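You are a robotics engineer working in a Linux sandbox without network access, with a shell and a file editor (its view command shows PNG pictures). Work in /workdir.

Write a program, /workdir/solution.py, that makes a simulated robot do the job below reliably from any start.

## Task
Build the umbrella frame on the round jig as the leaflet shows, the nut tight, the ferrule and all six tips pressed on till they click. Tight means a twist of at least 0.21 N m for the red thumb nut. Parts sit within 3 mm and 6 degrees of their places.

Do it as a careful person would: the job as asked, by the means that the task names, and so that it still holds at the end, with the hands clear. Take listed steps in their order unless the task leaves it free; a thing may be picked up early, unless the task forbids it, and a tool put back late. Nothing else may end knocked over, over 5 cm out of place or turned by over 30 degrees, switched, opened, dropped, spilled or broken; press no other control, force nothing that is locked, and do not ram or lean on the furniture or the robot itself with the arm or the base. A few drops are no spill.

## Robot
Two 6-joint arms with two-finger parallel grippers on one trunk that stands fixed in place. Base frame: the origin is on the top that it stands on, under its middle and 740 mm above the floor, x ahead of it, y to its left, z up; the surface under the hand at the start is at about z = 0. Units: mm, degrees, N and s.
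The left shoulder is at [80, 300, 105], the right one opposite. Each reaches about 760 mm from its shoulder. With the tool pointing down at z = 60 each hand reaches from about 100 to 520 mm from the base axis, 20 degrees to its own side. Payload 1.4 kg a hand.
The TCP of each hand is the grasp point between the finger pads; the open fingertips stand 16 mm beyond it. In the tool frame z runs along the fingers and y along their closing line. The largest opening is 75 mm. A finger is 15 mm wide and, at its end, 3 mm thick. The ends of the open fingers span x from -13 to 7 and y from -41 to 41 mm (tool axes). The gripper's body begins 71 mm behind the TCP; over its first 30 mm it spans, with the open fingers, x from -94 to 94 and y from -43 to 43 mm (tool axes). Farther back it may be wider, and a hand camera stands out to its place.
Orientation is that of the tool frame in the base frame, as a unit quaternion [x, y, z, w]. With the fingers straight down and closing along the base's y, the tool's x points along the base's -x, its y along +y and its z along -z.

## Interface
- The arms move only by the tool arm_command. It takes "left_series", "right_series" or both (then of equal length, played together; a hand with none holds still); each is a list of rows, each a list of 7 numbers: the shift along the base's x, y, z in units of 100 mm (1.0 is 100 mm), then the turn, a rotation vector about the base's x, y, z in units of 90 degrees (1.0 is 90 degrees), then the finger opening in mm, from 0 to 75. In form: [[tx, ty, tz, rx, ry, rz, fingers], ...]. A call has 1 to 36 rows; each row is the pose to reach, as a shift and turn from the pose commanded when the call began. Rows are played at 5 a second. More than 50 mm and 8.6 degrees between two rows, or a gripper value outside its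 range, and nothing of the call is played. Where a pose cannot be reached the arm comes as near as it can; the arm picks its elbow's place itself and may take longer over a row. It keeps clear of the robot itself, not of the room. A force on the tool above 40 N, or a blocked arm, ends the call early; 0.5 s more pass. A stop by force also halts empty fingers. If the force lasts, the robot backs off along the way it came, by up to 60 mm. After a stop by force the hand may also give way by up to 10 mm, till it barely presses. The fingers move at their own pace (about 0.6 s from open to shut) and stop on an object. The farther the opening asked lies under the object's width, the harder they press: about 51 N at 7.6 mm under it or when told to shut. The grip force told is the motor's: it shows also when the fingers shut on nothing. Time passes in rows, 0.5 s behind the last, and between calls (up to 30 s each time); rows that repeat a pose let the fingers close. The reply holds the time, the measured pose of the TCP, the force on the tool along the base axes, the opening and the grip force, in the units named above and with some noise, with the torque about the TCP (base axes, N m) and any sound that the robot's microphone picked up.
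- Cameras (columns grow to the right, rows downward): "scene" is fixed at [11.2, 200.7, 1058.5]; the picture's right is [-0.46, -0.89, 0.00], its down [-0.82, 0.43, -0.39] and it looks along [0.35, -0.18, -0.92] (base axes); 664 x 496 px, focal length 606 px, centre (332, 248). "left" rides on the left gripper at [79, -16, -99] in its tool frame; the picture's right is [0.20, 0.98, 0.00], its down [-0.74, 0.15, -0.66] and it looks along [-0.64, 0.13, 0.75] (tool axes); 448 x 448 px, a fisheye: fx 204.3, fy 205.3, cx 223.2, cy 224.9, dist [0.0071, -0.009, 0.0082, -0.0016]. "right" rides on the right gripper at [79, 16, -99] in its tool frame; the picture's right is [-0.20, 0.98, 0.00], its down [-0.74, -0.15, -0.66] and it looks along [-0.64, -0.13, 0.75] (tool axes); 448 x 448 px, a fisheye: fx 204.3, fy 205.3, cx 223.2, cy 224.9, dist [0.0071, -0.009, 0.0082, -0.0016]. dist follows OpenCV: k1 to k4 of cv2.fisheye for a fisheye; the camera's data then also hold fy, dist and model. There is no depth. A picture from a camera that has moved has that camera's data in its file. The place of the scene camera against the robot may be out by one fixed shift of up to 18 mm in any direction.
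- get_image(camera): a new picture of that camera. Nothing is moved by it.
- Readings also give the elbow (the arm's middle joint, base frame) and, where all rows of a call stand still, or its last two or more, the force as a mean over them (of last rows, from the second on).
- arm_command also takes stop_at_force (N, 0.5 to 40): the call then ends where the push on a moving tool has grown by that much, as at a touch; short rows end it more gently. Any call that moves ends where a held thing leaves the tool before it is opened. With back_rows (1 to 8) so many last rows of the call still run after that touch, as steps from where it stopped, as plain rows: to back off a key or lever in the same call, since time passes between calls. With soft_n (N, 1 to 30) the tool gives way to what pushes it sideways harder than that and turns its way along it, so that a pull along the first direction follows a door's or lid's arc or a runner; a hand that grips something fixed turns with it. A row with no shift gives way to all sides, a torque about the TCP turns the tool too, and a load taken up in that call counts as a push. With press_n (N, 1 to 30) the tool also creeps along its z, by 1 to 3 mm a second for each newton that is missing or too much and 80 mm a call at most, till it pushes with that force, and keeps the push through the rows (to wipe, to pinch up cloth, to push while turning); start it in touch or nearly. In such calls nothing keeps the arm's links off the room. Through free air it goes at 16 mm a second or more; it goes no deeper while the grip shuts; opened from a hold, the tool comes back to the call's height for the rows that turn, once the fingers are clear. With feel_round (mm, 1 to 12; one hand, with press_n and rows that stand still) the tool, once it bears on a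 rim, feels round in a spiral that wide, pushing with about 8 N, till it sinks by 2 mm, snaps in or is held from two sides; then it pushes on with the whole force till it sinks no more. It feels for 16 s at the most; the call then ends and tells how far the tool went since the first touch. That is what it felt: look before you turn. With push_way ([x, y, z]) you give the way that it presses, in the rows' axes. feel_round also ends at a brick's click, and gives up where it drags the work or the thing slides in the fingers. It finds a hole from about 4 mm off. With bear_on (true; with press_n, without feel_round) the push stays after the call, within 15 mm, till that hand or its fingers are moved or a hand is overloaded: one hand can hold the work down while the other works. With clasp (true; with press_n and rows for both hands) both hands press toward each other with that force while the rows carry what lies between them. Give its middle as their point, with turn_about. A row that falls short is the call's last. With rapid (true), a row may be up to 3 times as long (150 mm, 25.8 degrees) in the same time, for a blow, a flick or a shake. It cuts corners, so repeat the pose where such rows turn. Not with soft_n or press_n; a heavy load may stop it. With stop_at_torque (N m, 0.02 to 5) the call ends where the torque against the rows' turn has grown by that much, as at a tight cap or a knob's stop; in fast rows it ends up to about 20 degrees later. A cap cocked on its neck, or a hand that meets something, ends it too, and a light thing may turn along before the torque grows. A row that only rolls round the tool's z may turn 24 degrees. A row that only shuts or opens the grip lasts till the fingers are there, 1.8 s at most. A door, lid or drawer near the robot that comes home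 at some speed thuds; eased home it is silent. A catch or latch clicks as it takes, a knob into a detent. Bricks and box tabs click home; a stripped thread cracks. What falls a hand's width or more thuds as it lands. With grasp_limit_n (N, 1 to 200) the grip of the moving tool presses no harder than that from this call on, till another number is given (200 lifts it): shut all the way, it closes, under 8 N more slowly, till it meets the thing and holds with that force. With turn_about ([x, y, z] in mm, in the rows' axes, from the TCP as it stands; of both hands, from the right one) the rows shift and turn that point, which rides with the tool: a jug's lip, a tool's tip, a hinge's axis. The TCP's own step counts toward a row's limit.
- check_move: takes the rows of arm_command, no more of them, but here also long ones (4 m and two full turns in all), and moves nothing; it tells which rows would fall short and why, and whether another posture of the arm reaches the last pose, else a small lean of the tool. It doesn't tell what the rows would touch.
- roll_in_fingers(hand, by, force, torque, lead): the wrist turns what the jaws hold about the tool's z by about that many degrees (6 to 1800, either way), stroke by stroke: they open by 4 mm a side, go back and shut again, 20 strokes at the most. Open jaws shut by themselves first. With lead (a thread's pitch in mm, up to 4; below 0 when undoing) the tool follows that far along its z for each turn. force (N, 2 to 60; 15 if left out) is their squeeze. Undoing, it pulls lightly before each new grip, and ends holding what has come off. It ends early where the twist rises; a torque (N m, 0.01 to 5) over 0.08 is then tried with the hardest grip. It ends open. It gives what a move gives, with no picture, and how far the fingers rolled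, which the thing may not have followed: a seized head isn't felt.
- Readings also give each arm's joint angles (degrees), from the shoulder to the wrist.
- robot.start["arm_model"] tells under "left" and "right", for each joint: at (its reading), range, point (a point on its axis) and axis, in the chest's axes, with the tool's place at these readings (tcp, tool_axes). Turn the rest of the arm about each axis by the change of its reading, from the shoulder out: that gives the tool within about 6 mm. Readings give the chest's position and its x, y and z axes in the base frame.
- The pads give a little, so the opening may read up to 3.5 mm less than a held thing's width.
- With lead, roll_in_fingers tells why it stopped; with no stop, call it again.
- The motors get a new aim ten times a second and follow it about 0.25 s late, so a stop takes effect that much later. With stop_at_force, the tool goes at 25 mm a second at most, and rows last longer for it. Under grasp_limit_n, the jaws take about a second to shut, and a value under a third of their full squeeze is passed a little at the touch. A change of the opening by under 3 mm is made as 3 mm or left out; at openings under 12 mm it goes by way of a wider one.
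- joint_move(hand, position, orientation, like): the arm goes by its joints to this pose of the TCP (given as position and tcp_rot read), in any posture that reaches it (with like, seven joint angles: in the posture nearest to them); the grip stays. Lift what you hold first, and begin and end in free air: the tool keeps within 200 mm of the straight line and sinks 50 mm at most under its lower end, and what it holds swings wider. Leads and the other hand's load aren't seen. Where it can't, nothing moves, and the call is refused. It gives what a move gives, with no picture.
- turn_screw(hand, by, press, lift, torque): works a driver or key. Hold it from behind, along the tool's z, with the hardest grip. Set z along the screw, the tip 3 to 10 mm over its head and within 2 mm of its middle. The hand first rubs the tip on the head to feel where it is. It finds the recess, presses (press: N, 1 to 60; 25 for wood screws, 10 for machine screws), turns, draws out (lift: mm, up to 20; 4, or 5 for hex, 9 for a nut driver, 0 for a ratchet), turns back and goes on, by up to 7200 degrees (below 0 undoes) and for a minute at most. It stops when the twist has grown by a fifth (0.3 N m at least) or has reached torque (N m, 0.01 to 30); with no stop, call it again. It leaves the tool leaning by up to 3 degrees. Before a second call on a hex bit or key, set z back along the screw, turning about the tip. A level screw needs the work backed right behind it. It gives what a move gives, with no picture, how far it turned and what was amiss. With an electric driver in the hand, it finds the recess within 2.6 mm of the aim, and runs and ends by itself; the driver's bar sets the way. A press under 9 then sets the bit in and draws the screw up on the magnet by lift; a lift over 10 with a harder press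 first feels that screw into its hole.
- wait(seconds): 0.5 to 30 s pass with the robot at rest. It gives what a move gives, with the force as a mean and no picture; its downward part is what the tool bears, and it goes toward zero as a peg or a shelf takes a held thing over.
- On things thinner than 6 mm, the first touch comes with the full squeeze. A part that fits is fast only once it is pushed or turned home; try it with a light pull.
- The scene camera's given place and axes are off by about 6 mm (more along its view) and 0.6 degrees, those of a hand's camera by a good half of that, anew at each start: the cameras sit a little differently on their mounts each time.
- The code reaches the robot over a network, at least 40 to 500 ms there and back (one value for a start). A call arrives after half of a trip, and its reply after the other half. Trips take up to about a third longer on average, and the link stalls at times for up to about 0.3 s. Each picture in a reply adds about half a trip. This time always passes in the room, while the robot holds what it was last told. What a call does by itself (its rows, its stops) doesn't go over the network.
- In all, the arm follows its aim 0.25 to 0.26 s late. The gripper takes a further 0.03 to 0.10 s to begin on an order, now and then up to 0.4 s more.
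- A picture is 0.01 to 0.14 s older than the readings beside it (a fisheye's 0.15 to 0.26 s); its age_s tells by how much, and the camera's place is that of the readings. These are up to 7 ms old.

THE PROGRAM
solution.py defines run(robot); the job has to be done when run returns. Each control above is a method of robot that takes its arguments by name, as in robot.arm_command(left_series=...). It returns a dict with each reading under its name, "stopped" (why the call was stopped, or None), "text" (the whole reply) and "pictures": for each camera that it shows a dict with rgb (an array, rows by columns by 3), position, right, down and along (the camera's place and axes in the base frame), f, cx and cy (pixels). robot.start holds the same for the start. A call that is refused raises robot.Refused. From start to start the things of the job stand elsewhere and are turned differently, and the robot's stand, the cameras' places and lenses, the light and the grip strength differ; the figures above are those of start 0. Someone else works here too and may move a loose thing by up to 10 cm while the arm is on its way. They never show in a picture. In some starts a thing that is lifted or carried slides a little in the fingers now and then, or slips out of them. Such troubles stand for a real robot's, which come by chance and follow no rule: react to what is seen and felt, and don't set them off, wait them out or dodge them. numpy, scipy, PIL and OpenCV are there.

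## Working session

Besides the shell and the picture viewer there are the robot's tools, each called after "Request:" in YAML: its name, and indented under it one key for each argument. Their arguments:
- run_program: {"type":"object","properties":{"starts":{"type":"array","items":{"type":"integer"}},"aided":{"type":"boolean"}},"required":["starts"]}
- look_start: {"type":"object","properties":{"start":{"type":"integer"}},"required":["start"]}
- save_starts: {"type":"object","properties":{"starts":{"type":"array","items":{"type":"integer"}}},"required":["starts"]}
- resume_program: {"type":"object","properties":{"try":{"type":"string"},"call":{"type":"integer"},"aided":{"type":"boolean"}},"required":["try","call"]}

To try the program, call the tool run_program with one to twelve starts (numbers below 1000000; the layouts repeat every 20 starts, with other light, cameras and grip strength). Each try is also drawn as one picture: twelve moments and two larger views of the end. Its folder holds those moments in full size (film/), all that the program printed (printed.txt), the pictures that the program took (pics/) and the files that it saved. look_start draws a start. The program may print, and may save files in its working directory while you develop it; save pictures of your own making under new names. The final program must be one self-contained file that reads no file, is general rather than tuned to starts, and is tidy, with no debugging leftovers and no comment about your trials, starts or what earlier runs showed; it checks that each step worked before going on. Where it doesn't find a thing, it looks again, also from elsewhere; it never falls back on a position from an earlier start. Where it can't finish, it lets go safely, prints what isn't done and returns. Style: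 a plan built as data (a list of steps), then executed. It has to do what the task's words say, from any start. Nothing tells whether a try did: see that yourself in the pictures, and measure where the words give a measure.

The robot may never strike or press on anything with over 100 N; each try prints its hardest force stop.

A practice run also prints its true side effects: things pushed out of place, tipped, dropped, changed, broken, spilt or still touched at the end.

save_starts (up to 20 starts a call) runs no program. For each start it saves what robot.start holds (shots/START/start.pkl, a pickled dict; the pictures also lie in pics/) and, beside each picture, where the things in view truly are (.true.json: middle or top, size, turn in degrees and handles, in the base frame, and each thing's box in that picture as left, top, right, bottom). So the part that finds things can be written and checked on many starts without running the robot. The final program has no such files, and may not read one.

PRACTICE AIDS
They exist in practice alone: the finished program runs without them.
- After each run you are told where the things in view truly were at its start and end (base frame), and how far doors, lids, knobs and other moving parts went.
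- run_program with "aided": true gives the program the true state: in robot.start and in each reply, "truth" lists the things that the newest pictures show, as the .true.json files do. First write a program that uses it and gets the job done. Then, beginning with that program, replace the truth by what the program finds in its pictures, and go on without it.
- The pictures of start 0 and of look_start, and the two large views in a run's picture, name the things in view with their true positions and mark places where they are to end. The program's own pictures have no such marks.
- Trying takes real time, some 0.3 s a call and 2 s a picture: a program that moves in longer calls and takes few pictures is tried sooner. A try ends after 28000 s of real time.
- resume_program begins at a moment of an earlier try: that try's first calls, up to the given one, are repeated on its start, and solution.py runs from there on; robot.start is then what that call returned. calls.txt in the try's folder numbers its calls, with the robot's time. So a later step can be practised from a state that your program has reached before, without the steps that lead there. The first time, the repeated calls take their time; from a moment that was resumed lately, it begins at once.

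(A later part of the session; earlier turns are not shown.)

Request:
run_program:
  starts: [153,173,233,333,123,124,125,126,127,128,129,130]

```text
start 153: the program ran to its end; ended at 606 s after 300 calls; force stops 0; side effects: none; picture: runs/054_start153/film.png
truly, at the start (base frame, mm): umbrella shaft middle [478.0, 369.0, 81.0], turned -95.0 degrees; black runner middle [429.0, 66.0, 16.0], turned -73.0 degrees; cream spacer middle [253.0, 117.0, 10.0], turned -75.0 degrees; white crown middle [630.0, 206.0, 8.0], turned 85.0 degrees; black rib middle [291.0, -249.0, 20.0], turned 92.0 degrees; black rib middle [329.0, -251.0, 20.0], turned 92.0 degrees; black rib middle [367.0, -252.0, 20.0], turned 92.0 degrees; black rib middle [405.0, -245.0, 20.0], turned 92.0 degrees; black rib middle [443.0, -247.0, 20.0], turned 92.0 degrees; black rib middle [481.0, -249.0, 20.0], turned 92.0 degrees; black cover middle [317.0, 195.0, 4.0], turned 76.0 degrees; blue washer middle [375.0, 407.0, 4.0], turned 83.0 degrees; yellow tip middle [476.0, 318.0, 16.0], turned -94.0 degrees; yellow tip middle [474.0, 285.0, 16.0], turned -94.0 degrees; yellow tip middle [471.0, 252.0, 16.0], turned -94.0 degrees; yellow tip middle [469.0, 219.0, 16.0], turned -94.0 degrees
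truly, at the end (base frame, mm): umbrella shaft middle [399.0, 389.0, 13.0], turned -114.0 degrees; black runner middle [483.0, 21.0, 16.0], turned -126.0 degrees; cream spacer middle [253.0, 117.0, 10.0], turned -75.0 degrees; white crown middle [630.0, 206.0, 8.0], turned 85.0 degrees; black rib middle [291.0, -249.0, 20.0], turned 92.0 degrees; black rib middle [329.0, -251.0, 20.0], turned 92.0 degrees; black rib middle [367.0, -252.0, 20.0], turned 92.0 degrees; black rib middle [405.0, -245.0, 20.0], turned 92.0 degrees; black rib middle [443.0, -247.0, 20.0], turned 92.0 degrees; black rib middle [481.0, -249.0, 20.0], turned 92.0 degrees; black cover middle [317.0, 195.0, 4.0], turned 76.0 degrees; blue washer middle [374.0, 407.0, 4.0], turned 83.0 degrees; yellow tip middle [500.0, -94.0, 6.0], turned 10.0 degrees; yellow tip middle [509.0, -54.0, 6.0], turned -167.0 degrees; yellow tip middle [419.0, -5.0, 16.0], turned -29.0 degrees; yellow tip middle [407.0, -103.0, 16.0], turned -138.0 degrees
shaft: the shaft does not show in the hand
shaft: the left arm was stopped: stopped in row 10 (left hand): the arm was blocked; the commanded pose is now the measured one
shaft: the tip was not found
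shaft: the tip was not found
shaft: the tip was not found
Not done: shaft, runner, spacer, crown, room for the ribs, rib 1, rib 2, rib 3, rib 4, rib 5, rib 6, cover, washer, nut, nut tight, ferrule, ferrule home, tip 1, tip 2, tip 3, tip 4, tip 5, tip 6, ribs straight
real 615 cpu 104

start 173: the program ran to its end; ended at 182 s after 89 calls; force stops 0; side effects: none; picture: runs/054_start173/film.png
truly, at the start (base frame, mm): umbrella shaft middle [478.0, 369.0, 81.0], turned -95.0 degrees; black runner middle [429.0, 66.0, 16.0], turned -73.0 degrees; cream spacer middle [253.0, 117.0, 10.0], turned -75.0 degrees; white crown middle [630.0, 206.0, 8.0], turned 85.0 degrees; black rib middle [291.0, -249.0, 20.0], turned 92.0 degrees; black rib middle [329.0, -251.0, 20.0], turned 92.0 degrees; black rib middle [367.0, -252.0, 20.0], turned 92.0 degrees; black rib middle [405.0, -245.0, 20.0], turned 92.0 degrees; black rib middle [443.0, -247.0, 20.0], turned 92.0 degrees; black rib middle [481.0, -249.0, 20.0], turned 92.0 degrees; black cover middle [317.0, 195.0, 4.0], turned 76.0 degrees; blue washer middle [375.0, 407.0, 4.0], turned 83.0 degrees; yellow tip middle [476.0, 318.0, 16.0], turned -94.0 degrees; yellow tip middle [474.0, 285.0, 16.0], turned -94.0 degrees; yellow tip middle [471.0, 252.0, 16.0], turned -94.0 degrees; yellow tip middle [469.0, 219.0, 16.0], turned -94.0 degrees
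truly, at the end (base frame, mm): umbrella shaft middle [421.0, 523.0, 8.0], turned 25.0 degrees; black runner middle [487.0, 21.0, 16.0], turned -23.0 degrees; cream spacer middle [253.0, 117.0, 10.0], turned -75.0 degrees; white crown middle [630.0, 206.0, 8.0], turned 85.0 degrees; black rib middle [291.0, -249.0, 20.0], turned 92.0 degrees; black rib middle [329.0, -251.0, 20.0], turned 92.0 degrees; black rib middle [367.0, -252.0, 20.0], turned 92.0 degrees; black rib middle [405.0, -245.0, 20.0], turned 92.0 degrees; black rib middle [443.0, -247.0, 20.0], turned 92.0 degrees; black rib middle [481.0, -249.0, 20.0], turned 92.0 degrees; black cover middle [317.0, 195.0, 4.0], turned 76.0 degrees; blue washer middle [349.0, 363.0, 4.0], turned 71.0 degrees; yellow tip middle [450.0, -30.0, 23.0], turned -42.0 degrees; yellow tip middle [429.0, -103.0, 16.0], turned -148.0 degrees; yellow tip middle [375.0, -80.0, 16.0], turned 128.0 degrees; yellow tip middle [343.0, -97.0, 16.0], turned 30.0 degrees
shaft: the shaft does not show in the hand
shaft: the left arm was stopped: stopped in row 10 (left hand): the arm was blocked; the commanded pose is now the measured one
shaft: the shaft does not show in the hand
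shaft: the shaft does not show in the hand
shaft: the shaft does not show in the hand
standing clear: the shaft does not show in the hand
standing clear: the shaft does not show in the hand
standing clear: the left arm was stopped: row 8 (row 8: joint 4 at its end (1 is at the shoulder); short by 11.0 mm and 2.0 degrees)
standing clear: the left arm was stopped: row 10 (row 10: joint 4 at its end (1 is at the shoulder); short by 4.0 mm and 1.0 degrees)
Not done: shaft, runner, spacer, crown, room for the ribs, rib 1, rib 2, rib 3, rib 4, rib 5, rib 6, cover, washer, nut, nut tight, ferrule, ferrule home, tip 1, tip 2, tip 3, tip 4, tip 5, tip 6, ribs straight
real 295 cpu 42

start 233: the program ran to its end; ended at 510 s after 226 calls; force stops 0; side effects: none; picture: runs/054_start233/film.png
truly, at the start (base frame, mm): umbrella shaft middle [478.0, 368.0, 81.0], turned -95.0 degrees; black runner middle [429.0, 66.0, 16.0], turned -73.0 degrees; cream spacer middle [253.0, 117.0, 10.0], turned -75.0 degrees; white crown middle [630.0, 206.0, 8.0], turned 85.0 degrees; black rib middle [291.0, -249.0, 20.0], turned 92.0 degrees; black rib middle [329.0, -251.0, 20.0], turned 92.0 degrees; black rib middle [367.0, -252.0, 20.0], turned 92.0 degrees; black rib middle [405.0, -245.0, 20.0], turned 92.0 degrees; black rib middle [443.0, -247.0, 20.0], turned 92.0 degrees; black rib middle [481.0, -249.0, 20.0], turned 92.0 degrees; black cover middle [317.0, 195.0, 4.0], turned 76.0 degrees; blue washer middle [375.0, 407.0, 4.0], turned 83.0 degrees; yellow tip middle [476.0, 318.0, 16.0], turned -94.0 degrees; yellow tip middle [474.0, 285.0, 16.0], turned -94.0 degrees; yellow tip middle [471.0, 252.0, 16.0], turned -94.0 degrees; yellow tip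 middle [469.0, 219.0, 16.0], turned -94.0 degrees
truly, at the end (base frame, mm): umbrella shaft middle [478.0, 366.0, 71.0], turned -98.0 degrees; black runner middle [510.0, 37.0, 16.0], turned -35.0 degrees; cream spacer middle [253.0, 117.0, 10.0], turned -75.0 degrees; white crown middle [630.0, 206.0, 8.0], turned 85.0 degrees; black rib middle [291.0, -249.0, 20.0], turned 92.0 degrees; black rib middle [329.0, -251.0, 20.0], turned 92.0 degrees; black rib middle [367.0, -252.0, 20.0], turned 92.0 degrees; black rib middle [405.0, -245.0, 20.0], turned 92.0 degrees; black rib middle [443.0, -247.0, 20.0], turned 92.0 degrees; black rib middle [481.0, -249.0, 20.0], turned 92.0 degrees; black cover middle [317.0, 195.0, 4.0], turned 76.0 degrees; blue washer middle [375.0, 407.0, 4.0], turned 83.0 degrees; yellow tip middle [513.0, -84.0, 6.0], turned -74.0 degrees; yellow tip middle [436.0, -20.0, 16.0], turned 141.0 degrees; yellow tip middle [433.0, -41.0, 16.0], turned -61.0 degrees; yellow tip middle [416.0, -116.0, 16.0], turned -21.0 degrees
shaft: the shaft does not show in the hand
shaft: the left arm was stopped: stopped in row 10 (left hand): the arm was blocked; the commanded pose is now the measured one
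shaft: the tip was not found
shaft: the left arm was stopped: stopped in row 14 (left hand): the arm was blocked (forearm on something outside); the commanded pose is now the measured one
shaft: the tip was not found
Not done: shaft, runner, spacer, crown, room for the ribs, rib 1, rib 2, rib 3, rib 4, rib 5, rib 6, cover, washer, nut, nut tight, ferrule, ferrule home, tip 1, tip 2, tip 3, tip 4, tip 5, tip 6, ribs straight
real 524 cpu 80

start 333: the program ran to its end; ended at 158 s after 80 calls; force stops 0; side effects: rs shaft is still touched; picture: runs/054_start333/film.png
truly, at the start (base frame, mm): umbrella shaft middle [478.0, 369.0, 81.0], turned -95.0 degrees; black runner middle [429.0, 66.0, 16.0], turned -73.0 degrees; cream spacer middle [253.0, 117.0, 10.0], turned -75.0 degrees; white crown middle [630.0, 206.0, 8.0], turned 85.0 degrees; black rib middle [291.0, -249.0, 20.0], turned 92.0 degrees; black rib middle [329.0, -251.0, 20.0], turned 92.0 degrees; black rib middle [367.0, -252.0, 20.0], turned 92.0 degrees; black rib middle [405.0, -245.0, 20.0], turned 92.0 degrees; black rib middle [443.0, -247.0, 20.0], turned 92.0 degrees; black rib middle [481.0, -249.0, 20.0], turned 92.0 degrees; black cover middle [317.0, 195.0, 4.0], turned 76.0 degrees; blue washer middle [375.0, 407.0, 4.0], turned 83.0 degrees; yellow tip middle [476.0, 318.0, 16.0], turned -94.0 degrees; yellow tip middle [474.0, 285.0, 16.0], turned -94.0 degrees; yellow tip middle [471.0, 252.0, 16.0], turned -94.0 degrees; yellow tip middle [469.0, 219.0, 16.0], turned -94.0 degrees
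truly, at the end (base frame, mm): umbrella shaft middle [444.0, 353.0, 167.0], turned -98.0 degrees; black runner middle [436.0, 68.0, 21.0], turned -55.0 degrees; cream spacer middle [253.0, 117.0, 10.0], turned -75.0 degrees; white crown middle [630.0, 206.0, 8.0], turned 85.0 degrees; black rib middle [291.0, -249.0, 20.0], turned 92.0 degrees; black rib middle [329.0, -251.0, 20.0], turned 92.0 degrees; black rib middle [367.0, -252.0, 20.0], turned 92.0 degrees; black rib middle [405.0, -245.0, 20.0], turned 92.0 degrees; black rib middle [443.0, -247.0, 20.0], turned 92.0 degrees; black rib middle [481.0, -249.0, 20.0], turned 92.0 degrees; black cover middle [317.0, 195.0, 4.0], turned 76.0 degrees; blue washer middle [375.0, 407.0, 4.0], turned 83.0 degrees; yellow tip middle [490.0, -32.0, 6.0], turned 24.0 degrees; yellow tip middle [424.0, -40.0, 16.0], turned 135.0 degrees; yellow tip middle [412.0, -106.0, 16.0], turned -114.0 degrees; yellow tip middle [382.0, -69.0, 16.0], turned 134.0 degrees
shaft: the shaft does not show in the hand
shaft: the left arm was stopped: stopped in row 10 (left hand): the arm was blocked; the commanded pose is now the measured one
shaft: the shaft does not show in the hand
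shaft: the shaft does not show in the hand
shaft: the shaft does not show in the hand
standing clear: the shaft does not show in the hand
standing clear: the shaft does not show in the hand
standing clear: the shaft does not show in the hand
standing clear: the shaft does not show in the hand
standing clear: the shaft does not show in the hand
Not done: shaft, runner, spacer, crown, room for the ribs, rib 1, rib 2, rib 3, rib 4, rib 5, rib 6, cover, washer, nut, nut tight, ferrule, ferrule home, tip 1, tip 2, tip 3, tip 4, tip 5, tip 6, ribs straight
real 282 cpu 44

start 123: the program ran to its end; ended at 2020 s after 919 calls; force stops 0; side effects: none; picture: runs/054_start123/film.png
truly, at the start (base frame, mm): umbrella shaft middle [366.0, 216.0, 81.0], turned -90.0 degrees; black runner middle [207.0, -23.0, 16.0], turned -21.0 degrees; cream spacer middle [285.0, 175.0, 10.0], turned 79.0 degrees; white crown middle [136.0, 83.0, 8.0], turned 47.0 degrees; black rib middle [198.0, -432.0, 20.0], turned 117.0 degrees; black rib middle [233.0, -417.0, 20.0], turned 117.0 degrees; black rib middle [269.0, -403.0, 20.0], turned 117.0 degrees; black rib middle [300.0, -381.0, 20.0], turned 117.0 degrees; black rib middle [335.0, -366.0, 20.0], turned 117.0 degrees; black rib middle [370.0, -352.0, 20.0], turned 117.0 degrees; black cover middle [226.0, 171.0, 4.0], turned 100.0 degrees; blue washer middle [483.0, 3.0, 4.0], turned -173.0 degrees; yellow tip middle [367.0, 171.0, 16.0], turned -90.0 degrees; yellow tip middle [367.0, 138.0, 16.0], turned -90.0 degrees; yellow tip middle [367.0, 105.0, 16.0], turned -90.0 degrees; yellow tip middle [367.0, 72.0, 16.0], turned -90.0 degrees
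truly, at the end (base frame, mm): black runner middle [361.0, -150.0, 62.0], turned -64.0 degrees; cream spacer middle [361.0, -150.0, 88.0], turned 52.0 degrees; white crown middle [360.0, -150.0, 106.0], turned -31.0 degrees; black rib middle [289.0, -109.0, 109.0], turned 128.0 degrees; black rib middle [431.0, -110.0, 109.0], turned 55.0 degrees; black rib middle [359.0, -68.0, 109.0], turned 108.0 degrees; black rib middle [289.0, -191.0, 109.0], turned -145.0 degrees; black rib middle [359.0, -232.0, 109.0], turned -121.0 degrees; black rib middle [431.0, -192.0, 109.0], turned -16.0 degrees; black cover middle [360.0, -151.0, 118.0], turned 58.0 degrees; blue washer middle [360.0, -151.0, 126.0], turned -122.0 degrees; yellow tip middle [231.0, -225.0, 109.0], turned 121.0 degrees; yellow tip middle [231.0, -75.0, 109.0], turned 60.0 degrees; yellow tip middle [488.0, -225.0, 109.0], turned -119.0 degrees; yellow tip middle [359.0, -299.0, 109.0], turned -180.0 degrees; yellow tip middle [489.0, -76.0, 109.0], turned -60.0 degrees
The umbrella frame is built.
real 2036 cpu 194

start 124: the program ran to its end; ended at 1626 s after 790 calls; force stops 0; side effects: none; picture: runs/054_start124/film.png
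truly, at the start (base frame, mm): umbrella shaft middle [434.0, 383.0, 81.0], turned -104.0 degrees; black runner middle [309.0, 79.0, 16.0], turned 150.0 degrees; cream spacer middle [431.0, 117.0, 10.0], turned 18.0 degrees; white crown middle [95.0, 81.0, 8.0], turned -157.0 degrees; black rib middle [242.0, -379.0, 20.0], turned 109.0 degrees; black rib middle [279.0, -370.0, 20.0], turned 109.0 degrees; black rib middle [316.0, -361.0, 20.0], turned 109.0 degrees; black rib middle [350.0, -343.0, 20.0], turned 109.0 degrees; black rib middle [387.0, -334.0, 20.0], turned 109.0 degrees; black rib middle [424.0, -324.0, 20.0], turned 109.0 degrees; black cover middle [175.0, 188.0, 4.0], turned 5.0 degrees; blue washer middle [580.0, 213.0, 4.0], turned -142.0 degrees; yellow tip middle [424.0, 339.0, 16.0], turned -104.0 degrees; yellow tip middle [416.0, 307.0, 16.0], turned -104.0 degrees; yellow tip middle [408.0, 275.0, 16.0], turned -104.0 degrees; yellow tip middle [400.0, 243.0, 16.0], turned -104.0 degrees
truly, at the end (base frame, mm): black runner middle [360.0, -50.0, 62.0], turned 136.0 degrees; cream spacer middle [360.0, -51.0, 88.0], turned -13.0 degrees; white crown middle [360.0, -50.0, 106.0], turned -91.0 degrees; black rib middle [431.0, -9.0, 109.0], turned 12.0 degrees; black rib middle [360.0, 32.0, 109.0], turned 78.0 degrees; black rib middle [289.0, -8.0, 109.0], turned 130.0 degrees; black rib middle [360.0, -132.0, 109.0], turned -68.0 degrees; black rib middle [430.0, -91.0, 109.0], turned 16.0 degrees; black rib middle [288.0, -90.0, 109.0], turned -138.0 degrees; black cover middle [360.0, -49.0, 118.0], turned -26.0 degrees; blue washer middle [360.0, -50.0, 126.0], turned -129.0 degrees; yellow tip middle [488.0, -124.0, 109.0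], turned -120.0 degrees; yellow tip middle [360.0, -198.0, 109.0], turned -179.0 degrees; yellow tip middle [230.0, -123.0, 109.0], turned 120.0 degrees; yellow tip middle [360.0, 99.0, 109.0], turned 0.0 degrees; yellow tip middle [489.0, 24.0, 109.0], turned -60.0 degrees
The umbrella frame is built.
real 1854 cpu 179

start 125: the program ran to its end; ended at 1700 s after 862 calls; force stops 0; side effects: none; picture: runs/054_start125/film.png
truly, at the start (base frame, mm): umbrella shaft middle [455.0, 350.0, 81.0], turned -93.0 degrees; black runner middle [181.0, -78.0, 16.0], turned -119.0 degrees; cream spacer middle [230.0, 142.0, 10.0], turned 14.0 degrees; white crown middle [337.0, 315.0, 8.0], turned -171.0 degrees; black rib middle [282.0, -259.0, 20.0], turned 64.0 degrees; black rib middle [315.0, -278.0, 20.0], turned 64.0 degrees; black rib middle [348.0, -298.0, 20.0], turned 64.0 degrees; black rib middle [385.0, -309.0, 20.0], turned 64.0 degrees; black rib middle [418.0, -328.0, 20.0], turned 64.0 degrees; black rib middle [451.0, -347.0, 20.0], turned 64.0 degrees; black cover middle [298.0, 155.0, 4.0], turned -118.0 degrees; blue washer middle [526.0, 259.0, 4.0], turned -25.0 degrees; yellow tip middle [454.0, 305.0, 16.0], turned -93.0 degrees; yellow tip middle [452.0, 272.0, 16.0], turned -93.0 degrees; yellow tip middle [450.0, 240.0, 16.0], turned -93.0 degrees; yellow tip middle [448.0, 207.0, 16.0], turned -93.0 degrees
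truly, at the end (base frame, mm): black runner middle [360.0, -50.0, 62.0], turned 180.0 degrees; cream spacer middle [360.0, -50.0, 88.0], turned -1.0 degrees; white crown middle [360.0, -50.0, 106.0], turned 149.0 degrees; black rib middle [360.0, 32.0, 109.0], turned 90.0 degrees; black rib middle [288.0, -9.0, 109.0], turned 151.0 degrees; black rib middle [288.0, -90.0, 109.0], turned -163.0 degrees; black rib middle [360.0, -132.0, 109.0], turned -90.0 degrees; black rib middle [430.0, -91.0, 109.0], turned -146.0 degrees; black rib middle [431.0, -9.0, 109.0], turned 8.0 degrees; black cover middle [360.0, -50.0, 118.0], turned -136.0 degrees; blue washer middle [360.0, -50.0, 126.0], turned -72.0 degrees; yellow tip middle [360.0, 99.0, 109.0], turned 0.0 degrees; yellow tip middle [489.0, 24.0, 109.0], turned -60.0 degrees; yellow tip middle [230.0, 24.0, 109.0], turned -121.0 degrees; yellow tip middle [230.0, -123.0, 109.0], turned 120.0 degrees; yellow tip middle [360.0, -198.0, 109.0], turned -179.0 degrees
rib 2: the rib does not show in the hand
The umbrella frame is built.
real 1895 cpu 198

start 126: the program ran to its end; ended at 1986 s after 836 calls; force stops 0; side effects: none; picture: runs/054_start126/film.png
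truly, at the start (base frame, mm): umbrella shaft middle [378.0, 367.0, 81.0], turned -80.0 degrees; black runner middle [424.0, 449.0, 16.0], turned -42.0 degrees; cream spacer middle [195.0, 182.0, 10.0], turned -30.0 degrees; white crown middle [121.0, 174.0, 8.0], turned -106.0 degrees; black rib middle [254.0, -286.0, 20.0], turned 91.0 degrees; black rib middle [292.0, -289.0, 20.0], turned 91.0 degrees; black rib middle [330.0, -291.0, 20.0], turned 91.0 degrees; black rib middle [368.0, -284.0, 20.0], turned 91.0 degrees; black rib middle [406.0, -286.0, 20.0], turned 91.0 degrees; black rib middle [444.0, -288.0, 20.0], turned 91.0 degrees; black cover middle [270.0, 227.0, 4.0], turned -159.0 degrees; blue washer middle [460.0, 46.0, 4.0], turned -160.0 degrees; yellow tip middle [387.0, 323.0, 16.0], turned -80.0 degrees; yellow tip middle [393.0, 291.0, 16.0], turned -80.0 degrees; yellow tip middle [399.0, 258.0, 16.0], turned -80.0 degrees; yellow tip middle [405.0, 226.0, 16.0], turned -80.0 degrees
truly, at the end (base frame, mm): black runner middle [360.0, -50.0, 62.0], turned -147.0 degrees; cream spacer middle [360.0, -50.0, 88.0], turned -77.0 degrees; white crown middle [360.0, -50.0, 106.0], turned 90.0 degrees; black rib middle [289.0, -8.0, 109.0], turned 163.0 degrees; black rib middle [361.0, 32.0, 109.0], turned 99.0 degrees; black rib middle [289.0, -90.0, 109.0], turned -130.0 degrees; black rib middle [360.0, -132.0, 109.0], turned -107.0 degrees; black rib middle [431.0, -9.0, 109.0], turned 19.0 degrees; black rib middle [431.0, -90.0, 109.0], turned -45.0 degrees; black cover middle [360.0, -50.0, 118.0], turned 168.0 degrees; blue washer middle [360.0, -50.0, 126.0], turned -161.0 degrees; yellow tip middle [489.0, 24.0, 109.0], turned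 -60.0 degrees; yellow tip middle [361.0, 99.0, 109.0], turned 0.0 degrees; yellow tip middle [231.0, 25.0, 109.0], turned 60.0 degrees; yellow tip middle [360.0, -198.0, 109.0], turned 180.0 degrees; yellow tip middle [490.0, -123.0, 109.0], turned -119.0 degrees
runner: the runner is not where it was seen
crown: the right arm was stopped: row 3 (row 3: the arm would meet the robot's body; short by 3.0 mm and 0.0 degrees)
The umbrella frame is built.
real 2110 cpu 180

start 127: the program ran to its end; ended at 1922 s after 886 calls; force stops 0; side effects: none; picture: runs/054_start127/film.png
truly, at the start (base frame, mm): umbrella shaft middle [454.0, 326.0, 81.0], turned -91.0 degrees; black runner middle [614.0, 314.0, 16.0], turned -87.0 degrees; cream spacer middle [366.0, 81.0, 10.0], turned -85.0 degrees; white crown middle [228.0, 137.0, 8.0], turned -34.0 degrees; black rib middle [269.0, -308.0, 20.0], turned 89.0 degrees; black rib middle [307.0, -311.0, 20.0], turned 89.0 degrees; black rib middle [345.0, -315.0, 20.0], turned 89.0 degrees; black rib middle [383.0, -309.0, 20.0], turned 89.0 degrees; black rib middle [421.0, -313.0, 20.0], turned 89.0 degrees; black rib middle [459.0, -316.0, 20.0], turned 89.0 degrees; black cover middle [312.0, 328.0, 4.0], turned -117.0 degrees; blue washer middle [192.0, -137.0, 4.0], turned -168.0 degrees; yellow tip middle [455.0, 281.0, 16.0], turned -91.0 degrees; yellow tip middle [454.0, 248.0, 16.0], turned -91.0 degrees; yellow tip middle [453.0, 215.0, 16.0], turned -91.0 degrees; yellow tip middle [453.0, 182.0, 16.0], turned -91.0 degrees
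truly, at the end (base frame, mm): black runner middle [360.0, -50.0, 62.0], turned -174.0 degrees; cream spacer middle [360.0, -50.0, 88.0], turned -54.0 degrees; white crown middle [360.0, -50.0, 106.0], turned -32.0 degrees; black rib middle [431.0, -9.0, 109.0], turned 20.0 degrees; black rib middle [360.0, 32.0, 109.0], turned 84.0 degrees; black rib middle [289.0, -9.0, 109.0], turned 160.0 degrees; black rib middle [289.0, -91.0, 109.0], turned -135.0 degrees; black rib middle [360.0, -131.0, 109.0], turned -57.0 degrees; black rib middle [431.0, -91.0, 109.0], turned -45.0 degrees; black cover middle [360.0, -49.0, 118.0], turned -166.0 degrees; blue washer middle [359.0, -50.0, 126.0], turned 133.0 degrees; yellow tip middle [359.0, 99.0, 109.0], turned 1.0 degrees; yellow tip middle [231.0, 24.0, 109.0], turned -121.0 degrees; yellow tip middle [231.0, -124.0, 109.0], turned 121.0 degrees; yellow tip middle [360.0, -198.0, 109.0], turned -179.0 degrees; yellow tip middle [489.0, -124.0, 109.0], turned -119.0 degrees
runner: the runner is not where it was seen
The umbrella frame is built.
real 2025 cpu 186

start 128: the program ran to its end; ended at 1797 s after 831 calls; force stops 0; side effects: none; picture: runs/054_start128/film.png
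truly, at the start (base frame, mm): umbrella shaft middle [436.0, 387.0, 81.0], turned -98.0 degrees; black runner middle [173.0, 245.0, 16.0], turned 6.0 degrees; cream spacer middle [345.0, 274.0, 10.0], turned -59.0 degrees; white crown middle [194.0, 73.0, 8.0], turned 48.0 degrees; black rib middle [292.0, -410.0, 20.0], turned 121.0 degrees; black rib middle [326.0, -393.0, 20.0], turned 121.0 degrees; black rib middle [360.0, -376.0, 20.0], turned 121.0 degrees; black rib middle [390.0, -351.0, 20.0], turned 121.0 degrees; black rib middle [424.0, -334.0, 20.0], turned 121.0 degrees; black rib middle [458.0, -317.0, 20.0], turned 121.0 degrees; black cover middle [448.0, 82.0, 4.0], turned 76.0 degrees; blue washer middle [632.0, 252.0, 4.0], turned 115.0 degrees; yellow tip middle [431.0, 342.0, 16.0], turned -98.0 degrees; yellow tip middle [426.0, 309.0, 16.0], turned -98.0 degrees; yellow tip middle [422.0, 277.0, 16.0], turned -98.0 degrees; yellow tip middle [418.0, 244.0, 16.0], turned -98.0 degrees
truly, at the end (base frame, mm): umbrella shaft middle [360.0, -50.0, 85.0], turned -150.0 degrees; black runner middle [360.0, -50.0, 62.0], turned -51.0 degrees; cream spacer middle [360.0, -50.0, 88.0], turned -118.0 degrees; white crown middle [360.0, -50.0, 106.0], turned 89.0 degrees; black rib middle [431.0, -9.0, 109.0], turned 29.0 degrees; black rib middle [360.0, 32.0, 109.0], turned 97.0 degrees; black rib middle [289.0, -9.0, 109.0], turned 158.0 degrees; black rib middle [288.0, -90.0, 109.0], turned -149.0 degrees; black rib middle [360.0, -132.0, 109.0], turned -97.0 degrees; black rib middle [431.0, -91.0, 109.0], turned -29.0 degrees; black cover middle [360.0, -50.0, 118.0], turned 90.0 degrees; blue washer middle [360.0, -50.0, 126.0], turned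 113.0 degrees; yellow tip middle [489.0, -124.0, 109.0], turned -113.0 degrees; yellow tip middle [230.0, -123.0, 109.0], turned 120.0 degrees; yellow tip middle [359.0, 99.0, 109.0], turned 0.0 degrees; yellow tip middle [489.0, 24.0, 109.0], turned -60.0 degrees
crown: the crown is not where it was seen
ferrule home: the ferrule did not click
The umbrella frame is built.
real 1866 cpu 180

start 129: the program ran to its end; ended at 1771 s after 826 calls; force stops 0; side effects: none; picture: runs/054_start129/film.png
truly, at the start (base frame, mm): umbrella shaft middle [450.0, 328.0, 81.0], turned -90.0 degrees; black runner middle [168.0, -178.0, 16.0], turned 56.0 degrees; cream spacer middle [281.0, 242.0, 10.0], turned 117.0 degrees; white crown middle [151.0, 38.0, 8.0], turned 75.0 degrees; black rib middle [159.0, -440.0, 20.0], turned 106.0 degrees; black rib middle [196.0, -432.0, 20.0], turned 106.0 degrees; black rib middle [233.0, -425.0, 20.0], turned 106.0 degrees; black rib middle [268.0, -409.0, 20.0], turned 106.0 degrees; black rib middle [306.0, -402.0, 20.0], turned 106.0 degrees; black rib middle [343.0, -394.0, 20.0], turned 106.0 degrees; black cover middle [349.0, 229.0, 4.0], turned -129.0 degrees; blue washer middle [226.0, 167.0, 4.0], turned -110.0 degrees; yellow tip middle [451.0, 283.0, 16.0], turned -90.0 degrees; yellow tip middle [451.0, 250.0, 16.0], turned -90.0 degrees; yellow tip middle [451.0, 217.0, 16.0], turned -90.0 degrees; yellow tip middle [451.0, 184.0, 16.0], turned -90.0 degrees
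truly, at the end (base frame, mm): black runner middle [310.0, -100.0, 62.0], turned 74.0 degrees; cream spacer middle [310.0, -100.0, 88.0], turned 71.0 degrees; white crown middle [309.0, -100.0, 106.0], turned 29.0 degrees; black rib middle [309.0, -181.0, 109.0], turned 87.0 degrees; black rib middle [380.0, -60.0, 109.0], turned 178.0 degrees; black rib middle [311.0, -17.0, 109.0], turned 86.0 degrees; black rib middle [239.0, -57.0, 109.0], turned 159.0 degrees; black rib middle [380.0, -141.0, 109.0], turned 171.0 degrees; black rib middle [238.0, -140.0, 109.0], turned -178.0 degrees; black cover middle [310.0, -100.0, 118.0], turned -176.0 degrees; blue washer middle [310.0, -99.0, 126.0], turned -115.0 degrees; yellow tip middle [439.0, -27.0, 109.0], turned -61.0 degrees; yellow tip middle [313.0, 50.0, 109.0], turned -1.0 degrees; yellow tip middle [181.0, -24.0, 109.0], turned 61.0 degrees; yellow tip middle [180.0, -174.0, 109.0], turned 120.0 degrees; yellow tip middle [310.0, -248.0, 109.0], turned -180.0 degrees
The umbrella frame is built.
real 1903 cpu 192

start 130: the program ran to its end; ended at 1655 s after 796 calls; force stops 0; side effects: none; picture: runs/054_start130/film.png
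truly, at the start (base frame, mm): umbrella shaft middle [372.0, 376.0, 81.0], turned -79.0 degrees; black runner middle [396.0, 78.0, 16.0], turned 26.0 degrees; cream spacer middle [453.0, -65.0, 10.0], turned 118.0 degrees; white crown middle [191.0, 363.0, 8.0], turned -92.0 degrees; black rib middle [218.0, -340.0, 20.0], turned 119.0 degrees; black rib middle [253.0, -324.0, 20.0], turned 119.0 degrees; black rib middle [287.0, -309.0, 20.0], turned 119.0 degrees; black rib middle [318.0, -285.0, 20.0], turned 119.0 degrees; black rib middle [352.0, -269.0, 20.0], turned 119.0 degrees; black rib middle [387.0, -254.0, 20.0], turned 119.0 degrees; black cover middle [192.0, 95.0, 4.0], turned 16.0 degrees; blue washer middle [47.0, 78.0, 4.0], turned 26.0 degrees; yellow tip middle [381.0, 332.0, 16.0], turned -79.0 degrees; yellow tip middle [387.0, 299.0, 16.0], turned -79.0 degrees; yellow tip middle [394.0, 267.0, 16.0], turned -79.0 degrees; yellow tip middle [400.0, 235.0, 16.0], turned -79.0 degrees
truly, at the end (base frame, mm): black runner middle [310.0, -50.0, 62.0], turned 13.0 degrees; white crown middle [309.0, -49.0, 106.0], turned -91.0 degrees; black rib middle [380.0, -10.0, 109.0], turned -152.0 degrees; black rib middle [310.0, 33.0, 109.0], turned 111.0 degrees; black rib middle [238.0, -8.0, 109.0], turned 141.0 degrees; black rib middle [309.0, -131.0, 109.0], turned 87.0 degrees; black rib middle [379.0, -90.0, 109.0], turned 155.0 degrees; black rib middle [238.0, -91.0, 109.0], turned -173.0 degrees; black cover middle [309.0, -49.0, 118.0], turned 30.0 degrees; blue washer middle [308.0, -49.0, 126.0], turned 102.0 degrees; yellow tip middle [439.0, 22.0, 109.0], turned -61.0 degrees; yellow tip middle [311.0, 100.0, 109.0], turned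 -1.0 degrees; yellow tip middle [180.0, 26.0, 109.0], turned 60.0 degrees; yellow tip middle [180.0, -125.0, 109.0], turned 121.0 degrees; yellow tip middle [309.0, -198.0, 109.0], turned 180.0 degrees; yellow tip middle [437.0, -124.0, 109.0], turned -120.0 degrees
The umbrella frame is built.
real 1831 cpu 190
```

```bash
cd /workdir && head -c 5000 runs/054_start153/say.txt; echo; echo ------; head -60 runs/054_start153/calls.txt | cut -c1-220
```

```text
DONE look round 50 82.5
take shaft left 52 match 1 [ 1.2 -3.2  0.2 -0.1  0.2 -0.6]
  low 0.7
  miss [ 0.5 -0.2  0.5] width 11.1 F [0.3, 1.4, 0.3]
  witness 80 0.40 -> 0.15 6 [ 17. -15. 137.  12.  77.  39.] [-112.  -90.  102.]
  first tilt 61 [ 43.  -0. 109.  10.  92. -15.]
  register 61 28 0.39 -> 0.73 [-9.4 -2.  -1.   0.3  0.6 -0.6]
  register 61 28 0.32 -> 0.66 [ 1.6 -6.7 -5.9  0.6 -0.   0.9]
SETBACK shaft 61 the shaft does not show in the hand
SETBACK shaft 62 the left arm was stopped: stopped in row 10 (left hand): the arm was blocked; the commanded pose is now the measured one
  SLID [ 0.3  0.6 -2.1 -0.1 34.  -0. ] 0.25 0.60
  set down [ 2.4  3.8 10.8  2.2 -0.4 -0.7] [-6.4, 1.3, 11.3]
SETBACK shaft 159 the tip was not found
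SETBACK shaft 241 the tip was not found
SETBACK shaft 299 the tip was not found

------
1 1.8 s arm_command
2 3.7 s arm_command
3 5.6 s arm_command
4 7.5 s arm_command
5 10.2 s arm_command
6 10.3 s get_image
7 13.9 s arm_command
8 14.1 s get_image
9 17.0 s arm_command
10 17.1 s get_image
11 20.0 s arm_command
12 20.2 s get_image
13 22.7 s arm_command
14 22.8 s get_image
15 25.9 s arm_command
16 26.1 s get_image
17 28.8 s arm_command
18 29.0 s get_image
19 32.4 s arm_command
20 32.5 s get_image
21 36.7 s arm_command
22 36.9 s get_image
23 41.7 s arm_command
24 41.8 s get_image
25 44.0 s arm_command
26 44.2 s get_image
27 46.6 s arm_command
28 49.7 s arm_command
29 49.8 s get_image
30 52.6 s arm_command
31 52.8 s get_image
32 55.2 s arm_command
33 55.4 s get_image
34 58.5 s arm_command
35 58.6 s get_image
36 61.5 s arm_command
37 61.6 s get_image
38 65.0 s arm_command
39 65.2 s get_image
40 68.1 s arm_command
41 68.3 s get_image
42 71.7 s arm_command
43 71.8 s get_image
44 74.8 s arm_command
45 75.0 s get_image
46 77.0 s arm_command
47 77.2 s get_image
48 80.0 s arm_command
49 80.1 s get_image
50 82.5 s arm_command
51 103.4 s arm_command
52 103.5 s get_image
53 106.7 s arm_command
54 108.4 s arm_command
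55 109.9 s arm_command
56 112.9 s arm_command
57 117.0 s arm_command
58 122.9 s arm_command
59 125.0 s arm_command
60 125.1 s get_image
```

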